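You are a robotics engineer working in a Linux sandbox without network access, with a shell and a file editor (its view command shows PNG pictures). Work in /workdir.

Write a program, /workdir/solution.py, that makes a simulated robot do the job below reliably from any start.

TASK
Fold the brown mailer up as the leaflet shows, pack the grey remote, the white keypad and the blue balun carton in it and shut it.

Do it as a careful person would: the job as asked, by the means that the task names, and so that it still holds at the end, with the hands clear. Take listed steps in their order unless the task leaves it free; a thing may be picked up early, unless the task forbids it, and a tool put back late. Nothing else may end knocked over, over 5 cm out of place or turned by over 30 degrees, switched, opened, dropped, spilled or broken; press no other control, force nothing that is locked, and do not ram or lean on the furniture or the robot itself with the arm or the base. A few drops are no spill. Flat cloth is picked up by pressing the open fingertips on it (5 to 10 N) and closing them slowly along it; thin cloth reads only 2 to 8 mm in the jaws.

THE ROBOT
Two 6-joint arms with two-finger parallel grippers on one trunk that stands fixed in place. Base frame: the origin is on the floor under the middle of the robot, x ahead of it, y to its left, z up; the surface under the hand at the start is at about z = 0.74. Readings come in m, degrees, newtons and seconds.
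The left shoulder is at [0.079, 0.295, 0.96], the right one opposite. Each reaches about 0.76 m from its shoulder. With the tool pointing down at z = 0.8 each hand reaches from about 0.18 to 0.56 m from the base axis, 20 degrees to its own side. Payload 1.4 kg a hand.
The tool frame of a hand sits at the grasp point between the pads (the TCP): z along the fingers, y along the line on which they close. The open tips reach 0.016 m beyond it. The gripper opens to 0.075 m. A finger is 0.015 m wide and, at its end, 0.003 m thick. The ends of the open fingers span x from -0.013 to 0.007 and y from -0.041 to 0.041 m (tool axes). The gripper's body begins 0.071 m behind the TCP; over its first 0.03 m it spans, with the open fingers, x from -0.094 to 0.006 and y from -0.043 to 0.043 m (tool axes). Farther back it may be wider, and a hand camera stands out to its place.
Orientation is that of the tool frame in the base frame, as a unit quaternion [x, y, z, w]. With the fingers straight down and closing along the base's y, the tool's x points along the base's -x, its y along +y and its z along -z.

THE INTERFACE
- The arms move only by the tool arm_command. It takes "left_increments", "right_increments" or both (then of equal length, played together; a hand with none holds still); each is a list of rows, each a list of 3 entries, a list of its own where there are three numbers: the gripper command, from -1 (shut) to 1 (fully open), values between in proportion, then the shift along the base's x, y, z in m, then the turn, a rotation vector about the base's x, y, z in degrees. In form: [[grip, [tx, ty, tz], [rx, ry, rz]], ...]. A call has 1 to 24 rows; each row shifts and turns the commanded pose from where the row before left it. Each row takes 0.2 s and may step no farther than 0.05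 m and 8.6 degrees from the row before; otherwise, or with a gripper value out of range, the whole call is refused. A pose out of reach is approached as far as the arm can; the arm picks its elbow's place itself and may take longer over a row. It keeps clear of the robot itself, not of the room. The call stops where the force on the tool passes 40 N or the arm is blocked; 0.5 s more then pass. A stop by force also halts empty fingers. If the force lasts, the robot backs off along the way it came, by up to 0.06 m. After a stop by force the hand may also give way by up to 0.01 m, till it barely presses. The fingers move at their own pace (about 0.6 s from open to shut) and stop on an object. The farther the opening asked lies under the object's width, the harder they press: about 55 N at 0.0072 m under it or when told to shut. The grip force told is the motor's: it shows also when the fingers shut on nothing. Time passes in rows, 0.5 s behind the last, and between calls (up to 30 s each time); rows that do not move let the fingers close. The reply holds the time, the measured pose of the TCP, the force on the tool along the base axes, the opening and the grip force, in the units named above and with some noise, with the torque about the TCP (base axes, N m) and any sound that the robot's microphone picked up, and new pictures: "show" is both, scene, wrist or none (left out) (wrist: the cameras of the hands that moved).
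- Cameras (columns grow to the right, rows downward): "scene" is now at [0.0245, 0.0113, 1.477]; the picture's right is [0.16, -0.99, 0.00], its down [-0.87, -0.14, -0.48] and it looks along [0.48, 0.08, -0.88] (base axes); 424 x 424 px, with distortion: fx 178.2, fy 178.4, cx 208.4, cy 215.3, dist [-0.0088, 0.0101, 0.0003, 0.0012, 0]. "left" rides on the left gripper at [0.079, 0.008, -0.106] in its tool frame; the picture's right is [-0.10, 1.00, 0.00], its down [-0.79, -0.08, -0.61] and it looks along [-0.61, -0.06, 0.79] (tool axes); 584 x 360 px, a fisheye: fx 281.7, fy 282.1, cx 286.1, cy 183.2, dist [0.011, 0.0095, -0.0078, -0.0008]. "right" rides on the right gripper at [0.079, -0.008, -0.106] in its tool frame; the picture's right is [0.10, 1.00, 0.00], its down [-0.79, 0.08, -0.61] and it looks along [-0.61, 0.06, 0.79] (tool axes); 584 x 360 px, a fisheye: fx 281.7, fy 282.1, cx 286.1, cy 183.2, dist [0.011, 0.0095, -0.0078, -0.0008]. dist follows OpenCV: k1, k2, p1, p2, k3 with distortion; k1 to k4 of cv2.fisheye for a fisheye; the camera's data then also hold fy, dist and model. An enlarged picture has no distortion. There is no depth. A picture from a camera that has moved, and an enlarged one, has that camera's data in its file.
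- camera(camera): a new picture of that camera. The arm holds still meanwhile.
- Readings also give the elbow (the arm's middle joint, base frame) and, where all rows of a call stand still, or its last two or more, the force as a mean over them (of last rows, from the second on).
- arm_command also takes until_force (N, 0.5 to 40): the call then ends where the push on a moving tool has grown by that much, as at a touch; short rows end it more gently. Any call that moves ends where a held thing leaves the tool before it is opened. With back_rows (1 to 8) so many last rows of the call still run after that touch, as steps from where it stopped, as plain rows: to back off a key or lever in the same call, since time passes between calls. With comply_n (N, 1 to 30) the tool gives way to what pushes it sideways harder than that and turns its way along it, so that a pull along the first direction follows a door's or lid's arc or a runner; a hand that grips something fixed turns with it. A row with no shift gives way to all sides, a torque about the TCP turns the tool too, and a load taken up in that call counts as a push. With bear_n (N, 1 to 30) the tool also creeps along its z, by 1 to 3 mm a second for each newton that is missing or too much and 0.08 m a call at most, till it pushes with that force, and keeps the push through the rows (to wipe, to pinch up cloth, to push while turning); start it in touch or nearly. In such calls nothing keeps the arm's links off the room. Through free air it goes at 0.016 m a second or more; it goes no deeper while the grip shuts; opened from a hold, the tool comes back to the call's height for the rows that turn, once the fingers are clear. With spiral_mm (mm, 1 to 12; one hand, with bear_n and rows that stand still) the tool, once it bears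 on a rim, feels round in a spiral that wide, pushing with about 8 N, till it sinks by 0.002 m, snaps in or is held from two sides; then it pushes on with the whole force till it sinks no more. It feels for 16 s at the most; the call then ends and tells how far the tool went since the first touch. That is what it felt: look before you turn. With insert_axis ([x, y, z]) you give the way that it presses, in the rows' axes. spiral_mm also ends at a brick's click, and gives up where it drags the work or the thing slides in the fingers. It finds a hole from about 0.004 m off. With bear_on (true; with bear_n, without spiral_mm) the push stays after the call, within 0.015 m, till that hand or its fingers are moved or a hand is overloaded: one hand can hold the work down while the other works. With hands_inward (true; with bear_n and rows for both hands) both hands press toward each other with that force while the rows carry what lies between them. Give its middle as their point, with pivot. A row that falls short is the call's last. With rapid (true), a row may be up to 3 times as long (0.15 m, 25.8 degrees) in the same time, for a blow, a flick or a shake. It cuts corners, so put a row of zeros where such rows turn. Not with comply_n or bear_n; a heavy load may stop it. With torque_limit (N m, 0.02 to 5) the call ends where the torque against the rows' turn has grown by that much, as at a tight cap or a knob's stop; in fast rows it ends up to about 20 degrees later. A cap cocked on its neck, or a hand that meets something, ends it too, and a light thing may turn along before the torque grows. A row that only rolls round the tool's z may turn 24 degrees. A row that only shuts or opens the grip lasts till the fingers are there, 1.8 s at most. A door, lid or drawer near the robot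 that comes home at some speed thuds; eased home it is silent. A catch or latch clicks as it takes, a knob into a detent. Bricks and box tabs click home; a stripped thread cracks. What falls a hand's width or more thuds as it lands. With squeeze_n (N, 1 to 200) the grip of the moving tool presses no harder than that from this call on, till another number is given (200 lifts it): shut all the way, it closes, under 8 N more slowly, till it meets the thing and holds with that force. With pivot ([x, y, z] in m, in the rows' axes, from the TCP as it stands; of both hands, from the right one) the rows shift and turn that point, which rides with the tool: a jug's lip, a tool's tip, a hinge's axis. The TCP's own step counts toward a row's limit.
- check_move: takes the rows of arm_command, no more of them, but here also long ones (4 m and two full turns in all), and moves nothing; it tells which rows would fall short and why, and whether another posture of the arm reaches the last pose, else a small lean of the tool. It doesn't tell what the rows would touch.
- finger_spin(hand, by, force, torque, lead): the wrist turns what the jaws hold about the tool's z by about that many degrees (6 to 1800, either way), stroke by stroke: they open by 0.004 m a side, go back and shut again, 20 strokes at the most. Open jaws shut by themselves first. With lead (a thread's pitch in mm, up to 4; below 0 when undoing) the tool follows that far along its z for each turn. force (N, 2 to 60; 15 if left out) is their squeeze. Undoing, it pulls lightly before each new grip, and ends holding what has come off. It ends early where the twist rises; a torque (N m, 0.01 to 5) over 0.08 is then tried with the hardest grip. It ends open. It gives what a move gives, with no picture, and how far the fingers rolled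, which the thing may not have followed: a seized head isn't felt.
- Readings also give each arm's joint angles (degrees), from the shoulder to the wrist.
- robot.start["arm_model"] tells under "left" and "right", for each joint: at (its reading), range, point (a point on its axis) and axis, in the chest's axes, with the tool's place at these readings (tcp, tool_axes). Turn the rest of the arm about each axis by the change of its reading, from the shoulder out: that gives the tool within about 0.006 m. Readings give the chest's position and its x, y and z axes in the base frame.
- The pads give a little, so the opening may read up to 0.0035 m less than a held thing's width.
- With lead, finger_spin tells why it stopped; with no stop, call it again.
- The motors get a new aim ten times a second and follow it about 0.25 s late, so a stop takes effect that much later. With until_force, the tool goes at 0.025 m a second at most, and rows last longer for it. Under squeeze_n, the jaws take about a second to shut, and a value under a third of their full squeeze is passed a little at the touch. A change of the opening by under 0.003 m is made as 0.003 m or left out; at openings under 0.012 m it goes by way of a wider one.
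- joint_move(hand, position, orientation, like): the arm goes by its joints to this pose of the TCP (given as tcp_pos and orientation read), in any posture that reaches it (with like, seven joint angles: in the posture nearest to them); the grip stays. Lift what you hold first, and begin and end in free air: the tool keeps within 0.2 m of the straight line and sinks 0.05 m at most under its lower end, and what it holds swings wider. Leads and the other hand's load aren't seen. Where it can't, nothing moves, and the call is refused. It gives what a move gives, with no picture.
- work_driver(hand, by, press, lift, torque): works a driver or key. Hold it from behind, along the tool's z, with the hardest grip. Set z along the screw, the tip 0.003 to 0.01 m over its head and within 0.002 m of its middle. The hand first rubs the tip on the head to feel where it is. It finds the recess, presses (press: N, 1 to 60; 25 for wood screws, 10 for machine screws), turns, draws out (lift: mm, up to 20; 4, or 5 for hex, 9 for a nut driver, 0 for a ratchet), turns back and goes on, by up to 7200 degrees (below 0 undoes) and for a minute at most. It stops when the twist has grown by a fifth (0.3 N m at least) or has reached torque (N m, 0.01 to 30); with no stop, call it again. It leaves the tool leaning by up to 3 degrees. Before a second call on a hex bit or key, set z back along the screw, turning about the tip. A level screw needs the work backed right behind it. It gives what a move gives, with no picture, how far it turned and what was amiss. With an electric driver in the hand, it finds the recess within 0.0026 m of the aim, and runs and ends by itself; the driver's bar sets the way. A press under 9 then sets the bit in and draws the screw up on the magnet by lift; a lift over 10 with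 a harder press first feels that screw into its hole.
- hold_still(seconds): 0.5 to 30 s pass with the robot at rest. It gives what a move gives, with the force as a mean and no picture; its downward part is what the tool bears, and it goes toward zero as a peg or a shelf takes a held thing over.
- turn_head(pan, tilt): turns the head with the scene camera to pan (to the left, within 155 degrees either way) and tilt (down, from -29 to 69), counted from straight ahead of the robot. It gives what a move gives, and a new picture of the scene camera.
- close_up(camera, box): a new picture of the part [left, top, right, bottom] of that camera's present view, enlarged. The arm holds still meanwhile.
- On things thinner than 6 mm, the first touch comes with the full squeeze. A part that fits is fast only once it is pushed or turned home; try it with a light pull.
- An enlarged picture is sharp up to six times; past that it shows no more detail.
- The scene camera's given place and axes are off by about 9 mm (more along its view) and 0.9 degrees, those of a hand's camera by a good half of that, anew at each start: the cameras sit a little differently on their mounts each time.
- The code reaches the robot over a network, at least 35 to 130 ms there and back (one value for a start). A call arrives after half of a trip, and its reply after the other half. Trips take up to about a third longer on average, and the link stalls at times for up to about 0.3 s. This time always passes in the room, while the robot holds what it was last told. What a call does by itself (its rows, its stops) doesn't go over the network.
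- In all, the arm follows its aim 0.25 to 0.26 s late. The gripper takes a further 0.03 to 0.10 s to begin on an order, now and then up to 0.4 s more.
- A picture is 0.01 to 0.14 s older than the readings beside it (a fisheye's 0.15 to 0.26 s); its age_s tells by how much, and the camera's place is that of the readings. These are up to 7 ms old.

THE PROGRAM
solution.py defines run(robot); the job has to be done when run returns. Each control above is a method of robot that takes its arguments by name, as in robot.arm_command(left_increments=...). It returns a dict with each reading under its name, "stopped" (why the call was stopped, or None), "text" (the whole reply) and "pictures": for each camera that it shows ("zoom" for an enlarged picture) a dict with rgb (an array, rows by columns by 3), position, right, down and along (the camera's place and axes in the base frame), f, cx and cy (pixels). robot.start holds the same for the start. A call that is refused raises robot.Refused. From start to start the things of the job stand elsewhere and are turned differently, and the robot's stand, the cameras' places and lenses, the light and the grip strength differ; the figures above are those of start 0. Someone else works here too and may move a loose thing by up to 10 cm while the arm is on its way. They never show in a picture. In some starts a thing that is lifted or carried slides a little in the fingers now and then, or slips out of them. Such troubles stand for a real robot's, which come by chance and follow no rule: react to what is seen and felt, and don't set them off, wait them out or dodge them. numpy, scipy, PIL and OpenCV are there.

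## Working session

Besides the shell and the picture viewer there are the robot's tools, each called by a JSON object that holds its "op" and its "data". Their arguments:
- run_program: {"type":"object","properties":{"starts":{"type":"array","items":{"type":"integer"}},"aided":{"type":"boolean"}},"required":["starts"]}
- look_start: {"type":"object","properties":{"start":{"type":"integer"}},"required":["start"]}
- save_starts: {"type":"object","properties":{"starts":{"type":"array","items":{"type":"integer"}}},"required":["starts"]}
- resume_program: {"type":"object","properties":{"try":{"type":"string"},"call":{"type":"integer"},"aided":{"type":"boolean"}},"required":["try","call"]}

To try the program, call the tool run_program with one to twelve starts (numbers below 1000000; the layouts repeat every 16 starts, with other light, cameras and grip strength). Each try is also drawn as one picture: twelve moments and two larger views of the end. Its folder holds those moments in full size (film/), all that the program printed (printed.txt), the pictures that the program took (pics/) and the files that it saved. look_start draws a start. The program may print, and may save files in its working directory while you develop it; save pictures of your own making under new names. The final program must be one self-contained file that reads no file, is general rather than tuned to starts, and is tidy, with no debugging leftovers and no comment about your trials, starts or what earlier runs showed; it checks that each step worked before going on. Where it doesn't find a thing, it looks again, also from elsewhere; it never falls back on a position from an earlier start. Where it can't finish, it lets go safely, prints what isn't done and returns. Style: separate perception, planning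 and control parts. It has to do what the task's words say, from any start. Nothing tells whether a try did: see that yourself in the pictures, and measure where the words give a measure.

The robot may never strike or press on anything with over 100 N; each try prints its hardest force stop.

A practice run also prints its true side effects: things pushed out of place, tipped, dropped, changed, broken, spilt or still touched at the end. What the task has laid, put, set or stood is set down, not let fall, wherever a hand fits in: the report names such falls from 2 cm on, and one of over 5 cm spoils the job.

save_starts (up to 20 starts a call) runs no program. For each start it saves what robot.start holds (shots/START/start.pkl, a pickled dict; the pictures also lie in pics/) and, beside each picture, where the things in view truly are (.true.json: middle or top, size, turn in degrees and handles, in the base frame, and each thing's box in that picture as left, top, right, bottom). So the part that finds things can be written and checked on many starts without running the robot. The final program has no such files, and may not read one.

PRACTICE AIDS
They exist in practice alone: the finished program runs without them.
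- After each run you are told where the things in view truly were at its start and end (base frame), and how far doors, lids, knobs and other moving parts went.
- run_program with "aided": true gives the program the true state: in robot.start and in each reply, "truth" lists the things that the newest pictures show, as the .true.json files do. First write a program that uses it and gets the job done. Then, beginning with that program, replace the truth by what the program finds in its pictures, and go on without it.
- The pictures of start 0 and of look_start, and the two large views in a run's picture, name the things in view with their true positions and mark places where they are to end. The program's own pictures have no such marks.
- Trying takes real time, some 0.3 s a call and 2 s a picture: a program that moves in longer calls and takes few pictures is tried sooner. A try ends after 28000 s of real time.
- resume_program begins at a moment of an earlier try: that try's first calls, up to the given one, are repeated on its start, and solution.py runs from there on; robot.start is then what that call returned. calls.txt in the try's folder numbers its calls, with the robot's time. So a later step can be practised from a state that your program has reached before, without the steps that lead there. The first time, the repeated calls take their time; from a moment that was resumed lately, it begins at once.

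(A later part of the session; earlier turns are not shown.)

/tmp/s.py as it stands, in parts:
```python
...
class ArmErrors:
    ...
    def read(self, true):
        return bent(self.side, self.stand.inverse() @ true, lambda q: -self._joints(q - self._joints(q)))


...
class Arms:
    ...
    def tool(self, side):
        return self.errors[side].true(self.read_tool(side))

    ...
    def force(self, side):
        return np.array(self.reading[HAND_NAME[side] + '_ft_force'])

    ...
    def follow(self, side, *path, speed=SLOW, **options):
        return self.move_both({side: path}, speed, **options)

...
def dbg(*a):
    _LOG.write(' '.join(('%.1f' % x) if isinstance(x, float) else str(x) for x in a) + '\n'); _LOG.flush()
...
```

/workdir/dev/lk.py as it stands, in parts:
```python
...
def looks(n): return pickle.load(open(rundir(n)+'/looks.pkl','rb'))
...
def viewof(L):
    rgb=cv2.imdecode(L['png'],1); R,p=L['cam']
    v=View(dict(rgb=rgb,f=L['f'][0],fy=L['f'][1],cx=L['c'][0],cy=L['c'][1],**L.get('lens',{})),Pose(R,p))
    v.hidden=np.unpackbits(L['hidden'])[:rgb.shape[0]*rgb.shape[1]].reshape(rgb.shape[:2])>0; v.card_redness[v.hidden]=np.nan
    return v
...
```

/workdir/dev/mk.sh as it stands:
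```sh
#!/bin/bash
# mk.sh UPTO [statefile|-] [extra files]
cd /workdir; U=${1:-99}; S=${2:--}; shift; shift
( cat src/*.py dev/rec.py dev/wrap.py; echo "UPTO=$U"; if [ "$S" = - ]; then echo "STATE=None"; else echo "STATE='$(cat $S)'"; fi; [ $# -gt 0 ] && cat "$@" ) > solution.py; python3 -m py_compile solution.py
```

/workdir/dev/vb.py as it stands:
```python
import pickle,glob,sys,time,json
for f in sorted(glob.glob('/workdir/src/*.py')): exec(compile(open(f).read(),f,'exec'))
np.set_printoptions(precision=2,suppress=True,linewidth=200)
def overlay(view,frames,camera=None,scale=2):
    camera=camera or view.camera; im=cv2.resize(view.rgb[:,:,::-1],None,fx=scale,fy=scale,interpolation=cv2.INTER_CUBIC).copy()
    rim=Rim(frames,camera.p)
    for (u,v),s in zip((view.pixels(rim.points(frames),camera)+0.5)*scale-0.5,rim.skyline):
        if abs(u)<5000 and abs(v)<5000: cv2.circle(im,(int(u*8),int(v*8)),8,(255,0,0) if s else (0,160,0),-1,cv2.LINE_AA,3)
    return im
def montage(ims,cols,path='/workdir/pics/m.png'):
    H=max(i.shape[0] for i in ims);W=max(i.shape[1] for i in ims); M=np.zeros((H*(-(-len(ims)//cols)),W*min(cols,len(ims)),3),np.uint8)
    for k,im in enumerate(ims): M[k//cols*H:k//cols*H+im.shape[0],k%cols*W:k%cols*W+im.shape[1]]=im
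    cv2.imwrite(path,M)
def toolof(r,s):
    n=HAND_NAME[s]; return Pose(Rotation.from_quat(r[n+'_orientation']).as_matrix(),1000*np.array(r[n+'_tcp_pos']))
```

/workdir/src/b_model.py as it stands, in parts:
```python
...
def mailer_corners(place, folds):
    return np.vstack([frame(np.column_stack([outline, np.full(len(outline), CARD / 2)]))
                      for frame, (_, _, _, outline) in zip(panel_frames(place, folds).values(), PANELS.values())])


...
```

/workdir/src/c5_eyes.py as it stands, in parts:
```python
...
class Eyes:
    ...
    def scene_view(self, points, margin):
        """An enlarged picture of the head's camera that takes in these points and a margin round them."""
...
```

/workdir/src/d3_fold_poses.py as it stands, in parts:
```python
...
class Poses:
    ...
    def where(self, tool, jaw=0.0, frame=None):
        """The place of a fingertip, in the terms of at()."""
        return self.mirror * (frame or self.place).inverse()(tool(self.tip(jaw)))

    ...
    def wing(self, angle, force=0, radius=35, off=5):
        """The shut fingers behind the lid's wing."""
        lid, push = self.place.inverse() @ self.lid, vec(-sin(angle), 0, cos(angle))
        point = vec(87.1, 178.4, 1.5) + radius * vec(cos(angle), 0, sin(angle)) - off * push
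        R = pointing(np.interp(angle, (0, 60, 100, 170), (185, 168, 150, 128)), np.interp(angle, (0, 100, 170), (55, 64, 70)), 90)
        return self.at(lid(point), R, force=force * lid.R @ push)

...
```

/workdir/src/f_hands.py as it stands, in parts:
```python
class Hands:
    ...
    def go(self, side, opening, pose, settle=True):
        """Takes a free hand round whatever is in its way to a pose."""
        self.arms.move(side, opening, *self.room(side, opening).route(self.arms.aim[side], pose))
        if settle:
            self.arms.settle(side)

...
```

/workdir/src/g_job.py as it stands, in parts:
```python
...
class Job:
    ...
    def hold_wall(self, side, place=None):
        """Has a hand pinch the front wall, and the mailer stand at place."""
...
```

{"op": "run_program", "data": {"starts": [112,113,114,115,116,118], "aided": true}}

```text
start 112: the program ran to its end; ended at 1314 s after 792 calls; force stops 1, the hardest at 40 N; side effects: none; picture: runs/116_start112/film.png
truly, at the start (base frame, m): brown mailer middle [0.393, 0.149, 0.741], turned -92.0 degrees; grey remote middle [0.303, 0.374, 0.748], turned -168.0 degrees; brown mailer inside top [0.397, 0.148, 0.743], turned -92.0 degrees; white keypad middle [0.37, -0.263, 0.748], turned -90.0 degrees; blue balun carton middle [0.577, -0.225, 0.748], turned 12.0 degrees; brown mailer right front ear middle [0.301, 0.031, 0.741], turned to -0.0 degrees (shut 90.0, open 0.0); brown mailer right inner wall middle [0.387, -0.056, 0.741], turned to 0.0 degrees (shut 90.0, open 0.0); brown mailer right wall top middle [0.388, -0.02, 0.741], turned to 0.0 degrees (shut 90.0, open 0.0); brown mailer right outer wall middle [0.389, 0.017, 0.741], turned to -0.0 degrees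 (shut 90.0, open 0.0); brown mailer front wall middle [0.304, 0.151, 0.741], turned to 0.0 degrees (shut 90.0, open 0.0); brown mailer left front ear middle [0.308, 0.271, 0.741], turned to -0.0 degrees (shut 90.0, open 0.0); brown mailer left outer wall middle [0.397, 0.28, 0.741], turned to -0.0 degrees (shut 90.0, open 0.0); brown mailer right back ear middle [0.478, 0.026, 0.741], turned to 0.0 degrees (shut 90.0, open 0.0); brown mailer left wall top middle [0.399, 0.317, 0.741], turned to 0.0 degrees (shut 90.0, open 0.0); brown mailer back wall middle [0.483, 0.146, 0.741], turned to -0.0 degrees (shut 90.0, open 0.0); brown mailer left inner wall middle [0.4, 0.354, 0.741], turned to 0.0 degrees (shut 90.0, open 0.0)
truly, at the end (base frame, m): brown mailer middle [0.391, -0.02, 0.741], turned -100.0 degrees; brown mailer right wall top middle [0.375, -0.114, 0.809], turned to 89.1 degrees (shut 90.0, open 0.0); brown mailer right front ear middle [0.344, -0.109, 0.774], turned to 89.5 degrees (shut 90.0, open 0.0); brown mailer right outer wall middle [0.374, -0.117, 0.775], turned to 89.6 degrees (shut 90.0, open 0.0); brown mailer right inner wall middle [0.376, -0.11, 0.776], turned to 90.3 degrees (shut 90.0, open 0.0); brown mailer right lid wing middle [0.378, -0.106, 0.781], turned to 90.1 degrees (shut 90.0, open 0.0); brown mailer left wall top middle [0.407, 0.074, 0.809], turned to 86.6 degrees (shut 90.0, open 0.0); brown mailer left front ear middle [0.376, 0.079, 0.774], turned to 89.5 degrees (shut 90.0, open 0.0); brown mailer left outer wall middle [0.408, 0.077, 0.775], turned to 89.6 degrees (shut 90.0, open 0.0); brown mailer left inner wall middle [0.406, 0.07, 0.776], turned to 92.7 degrees (shut 90.0, open 0.0); brown mailer left lid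 wing middle [0.407, 0.066, 0.781], turned to 89.1 degrees (shut 90.0, open 0.0); emitter middle [0.438, -0.58, 0.763], turned -90.0 degrees; ribbed block middle [0.438, -0.58, 0.748], turned -90.0 degrees; brown mailer lid middle [0.391, -0.02, 0.806], turned to 91.4 degrees (shut 90.0, open 0.0); brown mailer front wall middle [0.335, -0.011, 0.775], turned to 89.4 degrees (shut 90.0, open 0.0); brown mailer tuck flap middle [0.338, -0.011, 0.774], turned to 88.3 degrees (shut 90.0, open 0.0)
truly, parts that move: brown mailer right front ear turns from 90 (shut) to 0 (open) degrees: -0 at the start, -0.2 to 158.1 on the way, 89.5 at the end; brown mailer right inner wall turns from 90 (shut) to 0 (open) degrees: 0 at the start, 0 to 108.2 on the way, 90.3 at the end; brown mailer right wall top turns from 90 (shut) to 0 (open) degrees: 0 at the start, -0.9 to 99.3 on the way, 89.1 at the end; brown mailer right outer wall turns from 90 (shut) to 0 (open) degrees: -0 at the start, -0 to 90.4 on the way, 89.6 at the end; brown mailer front wall turns from 90 (shut) to 0 (open) degrees: 0 at the start, -0.5 to 134 on the way, 89.4 at the end; brown mailer left front ear turns from 90 (shut) to 0 (open) degrees: -0 at the start, -0.3 to 146.5 on the way, 89.5 at the end; brown mailer left outer wall turns from 90 (shut) to 0 (open) degrees: -0 at the start, -0.1 to 90.4 on the way, 89.6 at the end; brown mailer right back ear turns from 90 (shut) to 0 (open) degrees: 0 at the start, -13.8 to 144.1 on the way, 89.5 at the end
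DONE

start 113: the program ran to its end; ended at 1061 s after 582 calls; force stops 0; side effects: none; picture: runs/116_start113/film.png
truly, at the start (base frame, m): brown mailer middle [0.361, -0.109, 0.741], turned -80.0 degrees; grey remote middle [0.474, 0.228, 0.748], turned -175.0 degrees; brown mailer inside top [0.365, -0.108, 0.743], turned -80.0 degrees; white keypad middle [0.28, -0.478, 0.748], turned -37.0 degrees; blue balun carton middle [0.466, -0.414, 0.748], turned 144.0 degrees; brown mailer left front ear middle [0.254, -0.006, 0.741], turned to -0.0 degrees (shut 90.0, open 0.0); brown mailer left outer wall middle [0.339, 0.021, 0.741], turned to -0.0 degrees (shut 90.0, open 0.0); brown mailer left wall top middle [0.333, 0.057, 0.741], turned to 0.0 degrees (shut 90.0, open 0.0); brown mailer left inner wall middle [0.327, 0.093, 0.741], turned to 0.0 degrees (shut 90.0, open 0.0); brown mailer front wall middle [0.273, -0.124, 0.741], turned to 0.0 degrees (shut 90.0, open 0.0); brown mailer left back ear middle [0.429, 0.024, 0.741], turned to 0.0 degrees (shut 90.0, open 0.0); brown mailer right front ear middle [0.294, -0.242, 0.741], turned to -0.0 degrees (shut 90.0, open 0.0); brown mailer back wall middle [0.45, -0.094, 0.741], turned to -0.0 degrees (shut 90.0, open 0.0); brown mailer right inner wall middle [0.396, -0.311, 0.741], turned to 0.0 degrees (shut 90.0, open 0.0); brown mailer right wall top middle [0.39, -0.276, 0.741], turned to 0.0 degrees (shut 90.0, open 0.0); brown mailer right outer wall middle [0.384, -0.239, 0.741], turned to -0.0 degrees (shut 90.0, open 0.0)
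truly, at the end (base frame, m): brown mailer middle [0.412, -0.015, 0.741], turned -97.0 degrees; brown mailer right wall top middle [0.401, -0.109, 0.809], turned to 88.1 degrees (shut 90.0, open 0.0); brown mailer right front ear middle [0.37, -0.106, 0.774], turned to 89.5 degrees (shut 90.0, open 0.0); brown mailer right outer wall middle [0.401, -0.113, 0.775], turned to 89.6 degrees (shut 90.0, open 0.0); brown mailer right inner wall middle [0.402, -0.106, 0.776], turned to 91.3 degrees (shut 90.0, open 0.0); brown mailer right lid wing middle [0.404, -0.102, 0.781], turned to 89.1 degrees (shut 90.0, open 0.0); brown mailer left wall top middle [0.424, 0.08, 0.809], turned to 89.2 degrees (shut 90.0, open 0.0); brown mailer left front ear middle [0.392, 0.083, 0.774], turned to 89.5 degrees (shut 90.0, open 0.0); brown mailer left outer wall middle [0.424, 0.083, 0.775], turned to 89.6 degrees (shut 90.0, open 0.0); brown mailer left inner wall middle [0.423, 0.076, 0.776], turned to 90.2 degrees (shut 90.0, open 0.0); brown mailer left lid wing middle [0.424, 0.067, 0.782], turned to 99.6 degrees (shut 90.0, open 0.0); brown mailer lid middle [0.413, -0.015, 0.806], turned to 91.4 degrees (shut 90.0, open 0.0); brown mailer front wall middle [0.356, -0.008, 0.775], turned to 89.4 degrees (shut 90.0, open 0.0); brown mailer tuck flap middle [0.359, -0.008, 0.774], turned to 88.2 degrees (shut 90.0, open 0.0); brown mailer back wall middle [0.468, -0.021, 0.775], turned to 90.9 degrees (shut 90.0, open 0.0); leaflet middle [0.703, -0.463, 0.873], turned -88.0 degrees
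truly, parts that move: brown mailer left front ear turns from 90 (shut) to 0 (open) degrees: -0 at the start, -0.5 to 160.6 on the way, 89.5 at the end; brown mailer left outer wall turns from 90 (shut) to 0 (open) degrees: -0 at the start, -0 to 90.5 on the way, 89.6 at the end; brown mailer left wall top turns from 90 (shut) to 0 (open) degrees: 0 at the start, 0 to 94.6 on the way, 89.2 at the end; brown mailer left inner wall turns from 90 (shut) to 0 (open) degrees: 0 at the start, 0 to 109.9 on the way, 90.2 at the end; brown mailer front wall turns from 90 (shut) to 0 (open) degrees: 0 at the start, 0 to 131.8 on the way, 89.4 at the end; brown mailer left back ear turns from 90 (shut) to 0 (open) degrees: 0 at the start, -16.5 to 147.7 on the way, 89.5 at the end; brown mailer right front ear turns from 90 (shut) to 0 (open) degrees: -0 at the start, -0.5 to 155.1 on the way, 89.5 at the end; brown mailer back wall turns from 90 (shut) to 0 (open) degrees: -0 at the start, -0 to 92.4 on the way, 90.9 at the end
DONE

start 114: the program ran to its end; ended at 1241 s after 731 calls; force stops 0; side effects: none; picture: runs/116_start114/film.png
truly, at the start (base frame, m): brown mailer middle [0.438, 0.025, 0.741], turned -75.0 degrees; grey remote middle [0.662, 0.315, 0.748], turned 131.0 degrees; brown mailer inside top [0.442, 0.026, 0.743], turned -75.0 degrees; white keypad middle [0.466, -0.296, 0.748], turned -92.0 degrees; blue balun carton middle [0.656, -0.146, 0.748], turned -147.0 degrees; brown mailer left wall top middle [0.393, 0.188, 0.741], turned to 0.0 degrees (shut 90.0, open 0.0); brown mailer left outer wall middle [0.403, 0.152, 0.741], turned to -0.0 degrees (shut 90.0, open 0.0); brown mailer left inner wall middle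 [0.384, 0.223, 0.741], turned to 0.0 degrees (shut 90.0, open 0.0); brown mailer right front ear middle [0.384, -0.114, 0.741], turned to -0.0 degrees (shut 90.0, open 0.0); brown mailer left front ear middle [0.321, 0.117, 0.741], turned to -0.0 degrees (shut 90.0, open 0.0); brown mailer right wall top middle [0.483, -0.138, 0.741], turned to 0.0 degrees (shut 90.0, open 0.0); brown mailer right outer wall middle [0.473, -0.102, 0.741], turned to -0.0 degrees (shut 90.0, open 0.0); brown mailer left back ear middle [0.492, 0.164, 0.741], turned to 0.0 degrees (shut 90.0, open 0.0); brown mailer right inner wall middle [0.492, -0.173, 0.741], turned to 0.0 degrees (shut 90.0, open 0.0); brown mailer front wall middle [0.351, 0.001, 0.741], turned to -0.0 degrees (shut 90.0, open 0.0); brown mailer back wall middle [0.525, 0.049, 0.741], turned to -0.0 degrees (shut 90.0, open 0.0)
truly, at the end (base frame, m): brown mailer middle [0.421, -0.025, 0.741], turned -99.0 degrees; brown mailer right wall top middle [0.407, -0.119, 0.809], turned to 88.4 degrees (shut 90.0, open 0.0); brown mailer right front ear middle [0.375, -0.114, 0.774], turned to 89.5 degrees (shut 90.0, open 0.0); brown mailer right outer wall middle [0.406, -0.122, 0.775], turned to 89.6 degrees (shut 90.0, open 0.0); brown mailer right inner wall middle [0.407, -0.115, 0.776], turned to 91.0 degrees (shut 90.0, open 0.0); brown mailer right lid wing middle [0.409, -0.11, 0.781], turned to 91.9 degrees (shut 90.0, open 0.0); brown mailer left wall top middle [0.435, 0.069, 0.809], turned to 87.4 degrees (shut 90.0, open 0.0); brown mailer left front ear middle [0.404, 0.074, 0.774], turned to 89.5 degrees (shut 90.0, open 0.0); brown mailer left outer wall middle [0.435, 0.072, 0.775], turned to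 89.6 degrees (shut 90.0, open 0.0); brown mailer left inner wall middle [0.434, 0.065, 0.776], turned to 92.0 degrees (shut 90.0, open 0.0); brown mailer left lid wing middle [0.435, 0.058, 0.782], turned to 96.6 degrees (shut 90.0, open 0.0); brown mailer lid middle [0.421, -0.025, 0.806], turned to 91.5 degrees (shut 90.0, open 0.0); brown mailer front wall middle [0.365, -0.017, 0.775], turned to 89.4 degrees (shut 90.0, open 0.0); brown mailer tuck flap middle [0.368, -0.017, 0.774], turned to 88.1 degrees (shut 90.0, open 0.0); brown mailer back wall middle [0.476, -0.033, 0.775], turned to 90.9 degrees (shut 90.0, open 0.0); emitter middle [0.538, -0.58, 0.763], turned -90.0 degrees
truly, parts that move: brown mailer left wall top turns from 90 (shut) to 0 (open) degrees: 0 at the start, -0.1 to 94.8 on the way, 87.4 at the end; brown mailer left outer wall turns from 90 (shut) to 0 (open) degrees: -0 at the start, -0 to 90.4 on the way, 89.6 at the end; brown mailer left inner wall turns from 90 (shut) to 0 (open) degrees: 0 at the start, 0 to 109.3 on the way, 92 at the end; brown mailer right front ear turns from 90 (shut) to 0 (open) degrees: -0 at the start, -0.1 to 152.3 on the way, 89.5 at the end; brown mailer left front ear turns from 90 (shut) to 0 (open) degrees: -0 at the start, -0 to 151.2 on the way, 89.5 at the end; brown mailer right wall top turns from 90 (shut) to 0 (open) degrees: 0 at the start, -0.9 to 99.4 on the way, 88.4 at the end; brown mailer right outer wall turns from 90 (shut) to 0 (open) degrees: -0 at the start, -0.1 to 90.4 on the way, 89.6 at the end; brown mailer left back ear turns from 90 (shut) to 0 (open) degrees: 0 at the start, -16.1 to 143.5 on the way, 89.5 at the end
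DONE

start 115: the program ran to its end; ended at 1153 s after 631 calls; force stops 0; side effects: none; picture: runs/116_start115/film.png
truly, at the start (base frame, m): brown mailer middle [0.476, -0.051, 0.741], turned 18.0 degrees; grey remote middle [0.395, 0.393, 0.748], turned -116.0 degrees; brown mailer inside top [0.475, -0.047, 0.743], turned 18.0 degrees; white keypad middle [0.499, -0.242, 0.748], turned -148.0 degrees; blue balun carton middle [0.383, -0.35, 0.748], turned -160.0 degrees; brown mailer left lid wing middle [0.316, 0.086, 0.741], turned to 0.0 degrees (shut 90.0, open 0.0); brown mailer lid middle [0.423, 0.119, 0.741], turned to -0.0 degrees (shut 90.0, open 0.0); brown mailer left back ear middle [0.335, -0.003, 0.741], turned to 0.0 degrees (shut 90.0, open 0.0); brown mailer tuck flap middle [0.397, 0.2, 0.741], turned to -0.0 degrees (shut 90.0, open 0.0); brown mailer left inner wall middle [0.281, -0.113, 0.741], turned to 0.0 degrees (shut 90.0, open 0.0); brown mailer left wall top middle [0.315, -0.102, 0.741], turned to 0.0 degrees (shut 90.0, open 0.0); brown mailer back wall middle [0.449, 0.035, 0.741], turned to -0.0 degrees (shut 90.0, open 0.0); brown mailer left outer wall middle [0.351, -0.091, 0.741], turned to -0.0 degrees (shut 90.0, open 0.0); brown mailer left front ear middle [0.389, -0.172, 0.741], turned to -0.0 degrees (shut 90.0, open 0.0); brown mailer right lid wing middle [0.529, 0.153, 0.741], turned to 0.0 degrees (shut 90.0, open 0.0); brown mailer front wall middle [0.504, -0.136, 0.741], turned to 0.0 degrees (shut 90.0, open 0.0)
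truly, at the end (base frame, m): brown mailer middle [0.4, -0.016, 0.741], turned -99.0 degrees; brown mailer right wall top middle [0.384, -0.109, 0.809], turned to 89.4 degrees (shut 90.0, open 0.0); brown mailer right front ear middle [0.353, -0.104, 0.774], turned to 89.5 degrees (shut 90.0, open 0.0); brown mailer right outer wall middle [0.384, -0.113, 0.775], turned to 89.6 degrees (shut 90.0, open 0.0); brown mailer right inner wall middle [0.385, -0.106, 0.776], turned to 89.9 degrees (shut 90.0, open 0.0); brown mailer right lid wing middle [0.387, -0.099, 0.782], turned to 95.0 degrees (shut 90.0, open 0.0); brown mailer left wall top middle [0.415, 0.078, 0.809], turned to 87.3 degrees (shut 90.0, open 0.0); brown mailer left front ear middle [0.384, 0.083, 0.774], turned to 89.5 degrees (shut 90.0, open 0.0); brown mailer left outer wall middle [0.416, 0.082, 0.775], turned to 89.6 degrees (shut 90.0, open 0.0); brown mailer left inner wall middle [0.415, 0.075, 0.776], turned to 92.1 degrees (shut 90.0, open 0.0); brown mailer left lid wing middle [0.415, 0.07, 0.782], turned to 89.1 degrees (shut 90.0, open 0.0); brown mailer lid middle [0.4, -0.016, 0.806], turned to 91.3 degrees (shut 90.0, open 0.0); brown mailer front wall middle [0.344, -0.006, 0.775], turned to 89.4 degrees (shut 90.0, open 0.0); brown mailer tuck flap middle [0.347, -0.007, 0.774], turned to 88.3 degrees (shut 90.0, open 0.0); emitter middle [0.438, -0.63, 0.763], turned -90.0 degrees; brown mailer back wall middle [0.455, -0.025, 0.775], turned to 91.0 degrees (shut 90.0, open 0.0)
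truly, parts that move: brown mailer left lid wing turns from 90 (shut) to 0 (open) degrees: 0 at the start, -0.1 to 154.4 on the way, 89.1 at the end; brown mailer lid turns from 90 (shut) to 0 (open) degrees: -0 at the start, -18.6 to 91.5 on the way, 91.3 at the end; brown mailer left back ear turns from 90 (shut) to 0 (open) degrees: 0 at the start, -16 to 140.7 on the way, 89.5 at the end; brown mailer tuck flap turns from 90 (shut) to 0 (open) degrees: -0 at the start, -0 to 134.8 on the way, 88.3 at the end; brown mailer left inner wall turns from 90 (shut) to 0 (open) degrees: 0 at the start, -0.1 to 109.4 on the way, 92.1 at the end; brown mailer left wall top turns from 90 (shut) to 0 (open) degrees: 0 at the start, -0.7 to 90.5 on the way, 87.3 at the end; brown mailer back wall turns from 90 (shut) to 0 (open) degrees: -0 at the start, -0.1 to 92.4 on the way, 91 at the end; brown mailer left outer wall turns from 90 (shut) to 0 (open) degrees: -0 at the start, -0 to 90.5 on the way, 89.6 at the end
DONE

start 116: the program ran to its end; ended at 1172 s after 652 calls; force stops 0; side effects: none; picture: runs/116_start116/film.png
truly, at the start (base frame, m): brown mailer middle [0.292, 0.028, 0.741], turned -104.0 degrees; grey remote middle [0.452, 0.37, 0.748], turned 15.0 degrees; brown mailer inside top [0.296, 0.027, 0.743], turned -104.0 degrees; white keypad middle [0.344, -0.412, 0.748], turned -164.0 degrees; blue balun carton middle [0.361, -0.259, 0.748], turned -52.0 degrees; brown mailer left outer wall middle [0.324, 0.156, 0.741], turned to -0.0 degrees (shut 90.0, open 0.0); brown mailer left back ear middle [0.407, 0.122, 0.741], turned to 0.0 degrees (shut 90.0, open 0.0); brown mailer back wall middle [0.379, 0.005,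 0.741], turned to -0.0 degrees (shut 90.0, open 0.0); brown mailer left wall top middle [0.333, 0.191, 0.741], turned to 0.0 degrees (shut 90.0, open 0.0); brown mailer left front ear middle [0.235, 0.166, 0.741], turned to -0.0 degrees (shut 90.0, open 0.0); brown mailer front wall middle [0.205, 0.049, 0.741], turned to 0.0 degrees (shut 90.0, open 0.0); brown mailer left inner wall middle [0.342, 0.226, 0.741], turned to 0.0 degrees (shut 90.0, open 0.0); brown mailer left lid wing middle [0.492, 0.092, 0.741], turned to 0.0 degrees (shut 90.0, open 0.0); brown mailer lid middle [0.465, -0.016, 0.741], turned to -0.0 degrees (shut 90.0, open 0.0); brown mailer right inner wall middle [0.241, -0.171, 0.741], turned to 0.0 degrees (shut 90.0, open 0.0); brown mailer right wall top middle [0.25, -0.136, 0.741], turned to 0.0 degrees (shut 90.0, open 0.0)
truly, at the end (base frame, m): brown mailer middle [0.436, -0.005, 0.741], turned -78.0 degrees; grey remote middle [0.444, 0.001, 0.751], turned -169.0 degrees; brown mailer inside top [0.44, -0.004, 0.743], turned -78.0 degrees; white keypad middle [0.443, -0.004, 0.767], turned 11.0 degrees; blue balun carton middle [0.447, -0.005, 0.783], turned -168.0 degrees; brown mailer left wall top middle [0.416, 0.088, 0.809], turned to 89.6 degrees (shut 90.0, open 0.0); brown mailer left lid wing middle [0.438, 0.08, 0.856], turned to 99.7 degrees (shut 90.0, open 0.0); brown mailer left front ear middle [0.385, 0.082, 0.774], turned to 89.5 degrees (shut 90.0, open 0.0); brown mailer left outer wall middle [0.416, 0.092, 0.775], turned to 89.6 degrees (shut 90.0, open 0.0); brown mailer left inner wall middle [0.417, 0.085, 0.776], turned to 89.8 degrees (shut 90.0, open 0.0); brown mailer right front ear middle [0.424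, -0.105, 0.774], turned to 89.5 degrees (shut 90.0, open 0.0); brown mailer right wall top middle [0.455, -0.098, 0.809], turned to 89.3 degrees (shut 90.0, open 0.0); brown mailer right lid wing middle [0.471, -0.086, 0.856], turned to 90.1 degrees (shut 90.0, open 0.0); brown mailer right outer wall middle [0.455, -0.101, 0.775], turned to 89.6 degrees (shut 90.0, open 0.0); brown mailer right inner wall middle [0.454, -0.094, 0.776], turned to 90.1 degrees (shut 90.0, open 0.0); emitter middle [0.388, -0.63, 0.763], turned -90.0 degrees
truly, parts that move: brown mailer left outer wall turns from 90 (shut) to 0 (open) degrees: -0 at the start, -0 to 90.4 on the way, 89.6 at the end; brown mailer left back ear turns from 90 (shut) to 0 (open) degrees: 0 at the start, -13.8 to 144.8 on the way, 89.5 at the end; brown mailer back wall turns from 90 (shut) to 0 (open) degrees: -0 at the start, -0 to 142.7 on the way, 90.9 at the end; brown mailer left wall top turns from 90 (shut) to 0 (open) degrees: 0 at the start, -0.4 to 90.9 on the way, 89.6 at the end; brown mailer left front ear turns from 90 (shut) to 0 (open) degrees: -0 at the start, -0 to 150.8 on the way, 89.5 at the end; brown mailer front wall turns from 90 (shut) to 0 (open) degrees: 0 at the start, -0.4 to 127.8 on the way, 89.4 at the end; brown mailer left inner wall turns from 90 (shut) to 0 (open) degrees: 0 at the start, 0 to 103.1 on the way, 89.8 at the end; brown mailer left lid wing turns from 90 (shut) to 0 (open) degrees: 0 at the start, -0.2 to 172 on the way, 99.7 at the end
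UNFINISHED the lid folded

start 118: the program ran to its end; ended at 1222 s after 677 calls; force stops 0; side effects: none; picture: runs/116_start118/film.png
truly, at the start (base frame, m): brown mailer middle [0.486, 0.005, 0.741], turned 62.0 degrees; grey remote middle [0.34, 0.325, 0.748], turned 15.0 degrees; brown mailer inside top [0.482, 0.007, 0.743], turned 62.0 degrees; white keypad middle [0.478, -0.392, 0.748], turned 78.0 degrees; blue balun carton middle [0.274, -0.084, 0.748], turned -14.0 degrees; brown mailer lid middle [0.328, 0.088, 0.741], turned to -0.0 degrees (shut 90.0, open 0.0); brown mailer tuck flap middle [0.253, 0.127, 0.741], turned to -0.0 degrees (shut 90.0, open 0.0); brown mailer right lid wing middle [0.38, 0.187, 0.741], turned to 0.0 degrees (shut 90.0, open 0.0); brown mailer back wall middle [0.406, 0.047, 0.741], turned to -0.0 degrees (shut 90.0, open 0.0); brown mailer left lid wing middle [0.276, -0.011, 0.741], turned to 0.0 degrees (shut 90.0, open 0.0); brown mailer right back ear middle [0.463, 0.152, 0.741], turned to 0.0 degrees (shut 90.0, open 0.0); brown mailer left inner wall middle [0.391, -0.177, 0.741], turned to 0.0 degrees (shut 90.0, open 0.0); brown mailer left back ear middle [0.352, -0.06, 0.741], turned to 0.0 degrees (shut 90.0, open 0.0); brown mailer left wall top middle [0.407, -0.145, 0.741], turned to 0.0 degrees (shut 90.0, open 0.0); brown mailer left outer wall middle [0.425, -0.112, 0.741], turned to -0.0 degrees (shut 90.0, open 0.0); brown mailer right outer wall middle [0.547, 0.122, 0.741], turned to -0.0 degrees (shut 90.0, open 0.0)
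truly, at the end (base frame, m): brown mailer middle [0.41, -0.02, 0.741], turned -99.0 degrees; brown mailer right wall top middle [0.395, -0.114, 0.809], turned to 89.7 degrees (shut 90.0, open 0.0); brown mailer right front ear middle [0.364, -0.109, 0.774], turned to 89.5 degrees (shut 90.0, open 0.0); brown mailer right outer wall middle [0.395, -0.117, 0.775], turned to 89.6 degrees (shut 90.0, open 0.0); brown mailer right inner wall middle [0.396, -0.11, 0.776], turned to 89.7 degrees (shut 90.0, open 0.0); brown mailer right lid wing middle [0.398, -0.106, 0.781], turned to 89.8 degrees (shut 90.0, open 0.0); brown mailer left wall top middle [0.424, 0.074, 0.809], turned to 88.2 degrees (shut 90.0, open 0.0); brown mailer left front ear middle [0.393, 0.079, 0.774], turned to 89.5 degrees (shut 90.0, open 0.0); brown mailer left outer wall middle [0.425, 0.078, 0.775], turned to 89.6 degrees (shut 90.0, open 0.0); brown mailer left inner wall middle [0.424, 0.071, 0.776], turned to 91.2 degrees (shut 90.0, open 0.0); brown mailer left lid wing middle [0.424, 0.063, 0.782], turned to 96.2 degrees (shut 90.0, open 0.0); brown mailer lid middle [0.41, -0.02, 0.806], turned to 91.4 degrees (shut 90.0, open 0.0); brown mailer front wall middle [0.354, -0.011, 0.775], turned to 89.4 degrees (shut 90.0, open 0.0); brown mailer tuck flap middle [0.357, -0.012, 0.774], turned to 88.3 degrees (shut 90.0, open 0.0); emitter middle [0.438, -0.63, 0.763], turned -90.0 degrees; ribbed block middle [0.438, -0.63, 0.748], turned -90.0 degrees
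truly, parts that move: brown mailer lid turns from 90 (shut) to 0 (open) degrees: -0 at the start, -16.3 to 91.5 on the way, 91.4 at the end; brown mailer tuck flap turns from 90 (shut) to 0 (open) degrees: -0 at the start, -0 to 129.9 on the way, 88.3 at the end; brown mailer right lid wing turns from 90 (shut) to 0 (open) degrees: 0 at the start, -0.1 to 155.6 on the way, 89.8 at the end; brown mailer back wall turns from 90 (shut) to 0 (open) degrees: -0 at the start, -0.1 to 92.4 on the way, 90.9 at the end; brown mailer left lid wing turns from 90 (shut) to 0 (open) degrees: 0 at the start, -0.1 to 166.7 on the way, 96.2 at the end; brown mailer right back ear turns from 90 (shut) to 0 (open) degrees: 0 at the start, -18.5 to 140.4 on the way, 89.5 at the end; brown mailer left inner wall turns from 90 (shut) to 0 (open) degrees: 0 at the start, -0.1 to 108.8 on the way, 91.2 at the end; brown mailer left back ear turns from 90 (shut) to 0 (open) degrees: 0 at the start, -18.5 to 142.9 on the way, 89.5 at the end
DONE
```

```bash
cd /workdir; python3 dev/s.py
```

```text
116_start112 [keypad stow #82: miss1] [blank in middle #151: slide*3] [front folded #194: press*3 peel*4 !the front folded: the front edge slipped off the finger] [left wall locked #401: straighten_back*2 roll_side*2 roll46 roll36] [keypad packed #599: miss1] => DONE #792 t1314 cpu97
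116_start113 [blank in middle #82: slide*3] [keypad packed #410: miss1] [left wing folded #489: fold_wing*2] [lid shut #552: e7] => DONE #582 t1060 cpu86
116_start114 [keypad stow #54: miss1] [front folded #101: press*3 peel*5 !the front folded: the front edge slipped off the finger] [left wall locked #307: roll38] [remote packed #423: take*2 miss1] [keypad packed #504: miss1] [balun carton packed #532: slide*2 take*2] [left wing folded #629: fold_wing*2] [lid shut #702: e5] => DONE #731 t1241 cpu94
116_start115 [keypad stow #54: take*2 !the jaws did not shut across the keypad miss2] [blank in middle #104: slide*5] [keypad packed #460: miss1] [left wing folded #540: fold_wing*2] [lid folded #592: e7] => DONE #631 t1153 cpu91
116_start116 [blank in middle #83: slide*4] [front folded #139: peel*3] [keypad packed #453: miss1] [left wing folded #535: fold_wing*2] [lid folded #590: break_lid*4] => UNFINISHED the lid folded
116_start118 [balun carton stow #81: miss2] [blank in middle #112: slide*5] [right back ear folded #268: fold_ear*2] [left back ear folded #305: fold_ear*2] [keypad packed #479: take*2 put_in*2 !stopped in row 1 (right hand): the held thing left the tool] [left wing folded #582: fold_wing*2] => DONE #677 t1222 cpu99
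```

```bash
cd /workdir; awk '/^-- the lid folded/{f=1} f' runs/116_start116/log.txt | cut -c1-150; python3 dev/tr.py 116_start116 1 591 602 floor 1 lid tuck | cut -c1-130;  echo; for r in 113 115; do awk '/^-- the lid folded/{f=1} f' runs/116_start$r/log.txt | cut -c1-150 | head -5; done
```

```text
-- the lid folded #590
  look #591  (400,-7,-89) q0.99 err -1,1,0.0 lid=-9/-10?
> break_lid 1 #591-602 t1075 
  look #604  (427,-7,-79) q0.91 err -1,0,-0.1 lid=9/5?
  look #605  (427,-7,-79) q0.99 err -1,0,-0.2 lid=7/5?
  NOTE 613 right hand out of reach, approached as far as the arm can : row 1 (row 1: joint 4 at its end (1 is at the shoulder); short by 0.006 m and 2
  NOTE 614 right hand out of reach, approached as far as the arm can : row 2 (row 2: joint 4 at its end (1 is at the shoulder); short by 0.006 m and 3
> break_lid 1 #605-616 t1104 
  look #618  (427,-6,-79) q1.00 err -1,0,-0.1 lid=14/12?
  look #619  (427,-6,-79) q1.00 err -1,0,-0.1 lid=13/12?
> break_lid 1 #619-633 t1136 
  look #635  (427,-6,-79) q1.00 err -1,-0,-0.1 lid=14/12?
  look #636  (427,-6,-79) q1.00 err -1,-0,-0.1 lid=12/12?
> break_lid 1 #636-650 t1167 
  look #652  (427,-6,-79) q1.00 err -1,0,-0.1 lid=14/13?
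UNFINISHED the lid folded
592 arm_ [  2. -20. 222.] gap38 F [ 3. -3. -2.] lid=-10 tuck=72 box 408 -6 -88  
593 hold [  2. -18. 222.] gap38 F [ 3. -5. -2.] lid=-10 tuck=72 box 408 -6 -88  
594 arm_ [  8. -17. 217.] gap38 F [-4.  5.  2.] lid=-10 tuck=72 box 408 -6 -88  
595 hold [  7. -16. 218.] gap38 F [-4.  5.  2.] lid=-10 tuck=72 box 408 -6 -88  
596 arm_ [  5. -18. 219.] gap38 F [-2.  2. -1.] lid=-10 tuck=72 box 408 -6 -88  
597 arm_ [  4.  38. 211.] gap38 F [ 1. -5. -3.] lid=-10 tuck=72 box 408 -6 -88  
598 hold [  6.  32. 210.] gap38 F [ 2. -6. -2.] lid=-10 tuck=72 box 408 -6 -88  
599 arm_ [  1.  44. 183.] gap18 F [ 4. -8.  3.] lid=-8 tuck=103 box 408 -6 -88  
600 arm_ [  8. -45. 125.] gap18 F [-1.  4.  3.] lid=28 tuck=114 box 411 -5 -88  
601 hold [ 10. -40. 125.] gap18 F [-3.  2. -1.] lid=11 tuck=95 box 416 -6 -86  
602 arm_ [  6. -16. 200.] gap40 F [-1. -0. -3.] lid=5 tuck=59 box 436 -5 -79  

-- the lid folded #541
  look #542  (402,-9,-88) q0.99 err 1,3,0.8 lid=-0/-1?
> break_lid 1 #542-550 t991 
  look #552  (411,-9,-86) q1.00 err 1,-0,0.3 lid=34/32?
-- the lid shut #552
-- the lid folded #592
  look #593  (404,-12,-88) q0.91 err 1,7,0.6 lid=1/-1? wingL=99/89
> break_lid 1 #593-601 t1085 
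  look #603  (404,-12,-89) q0.97 err 3,-2,0.8 lid=25/25? wingL=99/89
-- the lid shut #603
```

```bash
cd /workdir; awk '/^-- the left wing folded/{f=1} /^-- the lid folded/{f=0} f' runs/116_start116/log.txt | cut -c1-150; python3 dev/tr.py 116_start116 -1 543 565 lid 0 lid wingL | cut -c1-130; for r in 112 113 114 115 118; do awk '/^-- the left wing folded/{f=1} /^-- the lid folded/{f=0} f' runs/116_start$r/log.txt | grep -o "lid=[-0-9/?]*\|wing[LR]=[0-9/]*" | tr '\n' ' '; echo; done
```

```text
-- the left wing folded #535
> pinch_wall 1 #535-542 t956 
  look #543  (392,-5,-88) q0.99 err -0,-1,-0.1 lid=3/1?
> fold_wing -1 #543-550 t974 
  look #552  (402,-6,-89) q0.98 err -2,2,0.9 lid=-9/-23? wingL=38/36?
> fold_wing -1 #552-561 t997 
  look #563  (398,-7,-89) q0.99 err -0,1,0.0 lid=-7/-16? wingL=98/100?
-- the right wing folded #563
  look #567  (398,-6,-89) q0.99 err -1,1,-0.1 front=88/89? lid=-8/-10?
> pinch_wall -1 #567-574 t1019 
  look #575  (398,-7,-89) q0.98 err -1,0,0.7 lid=-8/-10?
> fold_wing 1 #575-585 t1039 
  look #587  (400,-7,-89) q0.98 err -1,1,0.0 lid=-8/-16? wingR=91/90?
544 arm_ [172. 179. -26.] gap0 F [-1. -9.  1.] lid?1 wingL=2 box 402 -3 -87  
545 hold [171. 179. -26.] gap0 F [-0. -9.  0.] lid?1 wingL=2 box 402 -3 -87  
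546 arm_ [119. 177. -14.] gap0 F [ 1.  8. -2.] lid?1 wingL=2 box 402 -3 -87  
547 arm_ [ 74. 171.  45.] gap0 F [ 3. -2.  3.] lid?1 wingL=74 box 407 -7 -89  
548 arm_ [ 54. 179.  10.] gap0 F [ 3. -7.  5.] lid=-20 wingL=87 box 409 -8 -91  
549 hold [ 55. 180.   6.] gap0 F [ 3. -5.  4.] lid=-23 wingL=85 box 409 -8 -91  
550 arm_ [135. 177.  73.] gap0 F [-0.  4. -4.] lid?-23 wingL=36 box 409 -6 -89  
551 arm_ [335. 235. 132.] gap0 F [-1. -4. -3.] lid?-23 wingL?36 box 409 -6 -89  
553 arm_ [173. 166. -48.] gap0 F [-0. -7.  0.] lid?-23 wingL=36 box 409 -6 -89  
554 hold [171. 170. -49.] gap0 F [ -2. -10.   1.] lid?-23 wingL=36 box 409 -6 -89  
555 arm_ [169. 170. -52.] gap0 F [-1. -9.  1.] lid?-23 wingL=36 box 409 -6 -89  
556 hold [169. 171. -51.] gap0 F [-2. -9.  0.] lid?-23 wingL=36 box 409 -6 -89  
557 arm_ [116. 170. -38.] gap0 F [-0.  9. -1.] lid?-23 wingL=36 box 408 -5 -89  
558 arm_ [ 69. 180.  16.] gap0 F [2. 0. 3.] lid=-10 wingL=116 box 408 -6 -89  
559 arm_ [ 51. 178. -19.] gap0 F [ 2. -4.  4.] lid=-16 wingL=172 box 406 -6 -89  
560 hold [ 52. 180. -21.] gap0 F [ 2. -4.  3.] lid=-16 wingL=172 box 406 -6 -89  
561 arm_ [132. 191.  43.] gap0 F [-0.  4. -3.] lid?-16 wingL=100 box 406 -6 -88  
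562 arm_ [333. 235. 133.] gap0 F [ 0. -3. -1.] lid?-16 wingL?100 box 406 -5 -88  
564 arm_ [336. 236. 135.] gap0 F [-0. -4. -2.] lid?-16 wingL?100 box 406 -5 -88  
565 arm_ [336. 236. 135.] gap0 F [ 1. -3. -0.] lid=-10 wingL?100 box 406 -5 -88  
lid=3/1 lid=-3/-7? wingL=87/85 lid=0/-1? lid=1/-1? lid=1/-7? wingR=91/90 
lid=5/2 lid=-3/-13? wingL=63/62 lid=0/-7? wingL=102/100 lid=1/-2? lid=1/-2? lid=1/-6? wingR=88/88 
lid=7/5 lid=-5/-16? wingL=59/58 lid=-4/-10? wingL=101/97 lid=-2/-5? lid=-2/-5? lid=1/-6? wingR=92/92 
lid=4/1 lid=-6/-19? wingL=54/54 lid=-7/-13? wingL=99/89 lid=-7/-7? wingL=99/89 lid=-6/-7? wingL=99/89 lid=-2/-8? wingR=95/96 wingL=99/89 
lid=6/4 lid=-5/-16? wingL=60/59 lid=-5/-10? wingL=102/96 lid=-5/-5? lid=-3/-5? lid=-2/-7? wingR=92/90 
```

```bash
cd /workdir; cat > dev/x_wing.py <<'E'
def body(job):
    self=job.hands; side=-1; eyes=job.eyes
    job.hold_wall(1)
    def keep():
        v=eyes.scene_view(mailer_corners(eyes.place,eyes.folds),40)
        _LOOKS.append(dict(n=R_.n,png=cv2.imencode('.png',v.rgb)[1],cam=(v.camera.R,v.camera.p),f=v.focus,c=v.centre,hidden=np.packbits(v.hidden),out=(eyes.place.R,eyes.place.p,eyes.folds,0)))
    arms, poses, held = self.arms, self.poses(side), self.arms.aim[-side]
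    self.go(side, 0, poses.wing(-15, radius=90))
    arms.follow(side, poses.wing(-10, off=12), speed=120)
    for angle in range(15, 121, 15):
        arms.follow(side, poses.wing(angle, 3.5), speed=80)
        if angle>30: keep()
        t=R_.truth['brown mailer']
        dbg(angle,poses.where(arms.tool(side),0,poses.lid),'plan',poses.where(poses.wing(angle),0,poses.lid),'lid',R_.ang['lid'],'lid' in R_.fresh,'wing',R_.ang['wingL'],t['centre'],t['yaw'],arms.force(side))
E
dev/mk.sh 99 runs/116_start116/state_535.b64 dev/x_wing.py
```

```text
(no output)
```

{"op": "resume_program", "data": {"try": "116_start116", "call": 535, "aided": true}}

```text
start 116: the program ran to its end; ended at 969 s after 28 calls; force stops 0; side effects: spares box front is still touched; spares box left dust is still touched; spares box flap is still touched; picture: runs/117_start116/film.png
truly, at the start (base frame, m): brown mailer middle [0.292, 0.028, 0.741], turned -104.0 degrees; grey remote middle [0.452, 0.37, 0.748], turned 15.0 degrees; brown mailer inside top [0.296, 0.027, 0.743], turned -104.0 degrees; white keypad middle [0.344, -0.412, 0.748], turned -164.0 degrees; blue balun carton middle [0.361, -0.259, 0.748], turned -52.0 degrees; brown mailer left outer wall middle [0.324, 0.156, 0.741], turned to -0.0 degrees (shut 90.0, open 0.0); brown mailer left back ear middle [0.407, 0.122, 0.741], turned to 0.0 degrees (shut 90.0, open 0.0); brown mailer back wall middle [0.379, 0.005, 0.741], turned to -0.0 degrees (shut 90.0, open 0.0); brown mailer left wall top middle [0.333, 0.191, 0.741], turned to 0.0 degrees (shut 90.0, open 0.0); brown mailer left front ear middle [0.235, 0.166, 0.741], turned to -0.0 degrees (shut 90.0, open 0.0); brown mailer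 front wall middle [0.205, 0.049, 0.741], turned to 0.0 degrees (shut 90.0, open 0.0); brown mailer left inner wall middle [0.342, 0.226, 0.741], turned to 0.0 degrees (shut 90.0, open 0.0); brown mailer left lid wing middle [0.492, 0.092, 0.741], turned to 0.0 degrees (shut 90.0, open 0.0); brown mailer lid middle [0.465, -0.016, 0.741], turned to -0.0 degrees (shut 90.0, open 0.0); brown mailer right inner wall middle [0.241, -0.171, 0.741], turned to 0.0 degrees (shut 90.0, open 0.0); brown mailer right wall top middle [0.25, -0.136, 0.741], turned to 0.0 degrees (shut 90.0, open 0.0)
truly, at the end (base frame, m): brown mailer middle [0.402, -0.003, 0.741], turned -87.0 degrees; grey remote middle [0.412, 0.001, 0.751], turned -177.0 degrees; brown mailer inside top [0.406, -0.003, 0.743], turned -87.0 degrees; white keypad middle [0.409, -0.003, 0.767], turned 3.0 degrees; blue balun carton middle [0.412, -0.005, 0.783], turned -177.0 degrees; brown mailer left lid wing middle [0.429, 0.074, 0.862], turned to 116.6 degrees (shut 90.0, open 0.0); brown mailer front wall middle [0.345, -0.006, 0.775], turned to 88.6 degrees (shut 90.0, open 0.0); brown mailer left wall top middle [0.397, 0.092, 0.809], turned to 90.3 degrees (shut 90.0, open 0.0); brown mailer right front ear middle [0.375, -0.1, 0.774], turned to 89.5 degrees (shut 90.0, open 0.0); brown mailer right inner wall middle [0.407, -0.094, 0.776], turned to 89.9 degrees (shut 90.0, open 0.0); brown mailer right outer wall middle [0.407, -0.101, 0.775], turned to 89.6 degrees (shut 90.0, open 0.0); brown mailer right wall top middle [0.407, -0.098, 0.809], turned to 89.5 degrees (shut 90.0, open 0.0); brown mailer left inner wall middle [0.398, 0.088, 0.776], turned to 89.1 degrees (shut 90.0, open 0.0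); brown mailer left outer wall middle [0.397, 0.095, 0.775], turned to 89.6 degrees (shut 90.0, open 0.0); brown mailer left back ear middle [0.428, 0.094, 0.773], turned to 89.5 degrees (shut 90.0, open 0.0); brown mailer lid middle [0.455, 0.0, 0.863], turned to 2.0 degrees (shut 90.0, open 0.0)
truly, parts that move: brown mailer left outer wall turns from 90 (shut) to 0 (open) degrees: -0 at the start, -0 to 90.4 on the way, 89.6 at the end; brown mailer left back ear turns from 90 (shut) to 0 (open) degrees: 0 at the start, -13.8 to 144.8 on the way, 89.5 at the end; brown mailer back wall turns from 90 (shut) to 0 (open) degrees: -0 at the start, -0 to 142.7 on the way, 89.9 at the end; brown mailer left wall top turns from 90 (shut) to 0 (open) degrees: 0 at the start, -0.4 to 90.9 on the way, 90.3 at the end; brown mailer left front ear turns from 90 (shut) to 0 (open) degrees: -0 at the start, -0 to 150.8 on the way, 89.5 at the end; brown mailer front wall turns from 90 (shut) to 0 (open) degrees: 0 at the start, -0.4 to 127.8 on the way, 88.6 at the end; brown mailer left inner wall turns from 90 (shut) to 0 (open) degrees: 0 at the start, 0 to 103.1 on the way, 89.1 at the end; brown mailer left lid wing turns from 90 (shut) to 0 (open) degrees: 0 at the start, -0.2 to 116.6 on the way, 116.6 at the end
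```

```bash
cd /workdir; cut -c1-170 runs/117_start116/log.txt; python3 - <<'E'
import sys
exec(open('/workdir/dev/lk.py').read().split("if __name__")[0])
montage([viewof(L).rgb[:,:,::-1].copy() for L in looks('117')[1:]],3)
E
```

```text
> pinch_wall 1 #535-543 t955 
  look #544  (393,-5,-88) q0.99 err -0,-0,0.1 lid=4/1
15 [122.4 176.9   5.9] plan [122.2 178.4   5.7] lid 0.6 False wing 13.1 [0.402, -0.003, 0.742] -87.0 [ 6.8  1.3 -1.8]
30 [118.8 179.3  13.6] plan [119.9 178.4  14.7] lid 0.6 False wing 13.2 [0.402, -0.002, 0.743] -87.0 [ 7.2  1.1 -2.6]
45 [115.  180.6  25.1] plan [115.4 178.4  22.7] lid 0.6 False wing 25.3 [0.401, -0.002, 0.744] -86.0 [ 4.8  2.5 -1.2]
60 [107.6 180.7  28.3] plan [108.9 178.4  29.3] lid 0.6 False wing 38.3 [0.401, -0.002, 0.744] -86.0 [ 6.4  2.3 -2.4]
75 [100.6 177.7  40.2] plan [101.  178.4  34. ] lid 0.6 False wing 66.0 [0.401, -0.002, 0.744] -87.0 [ 4.5  3.2 -2.9]
90 [ 92.1 175.8  43.5] plan [ 92.1 178.4  36.5] lid 0.6 False wing 86.1 [0.402, -0.003, 0.743] -87.0 [ 3.3  2.  -3.8]
105 [ 81.9 175.5  42.6] plan [ 82.9 178.4  36.6] lid 0.6 False wing 102.3 [0.402, -0.003, 0.741] -87.0 [ 2.4  1.7 -3.7]
120 [ 73.7 176.4  37.3] plan [ 73.9 178.4  34.3] lid 2.0 True wing 116.3 [0.402, -0.003, 0.741] -87.0 [-1.2  2.5  3.3]
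```

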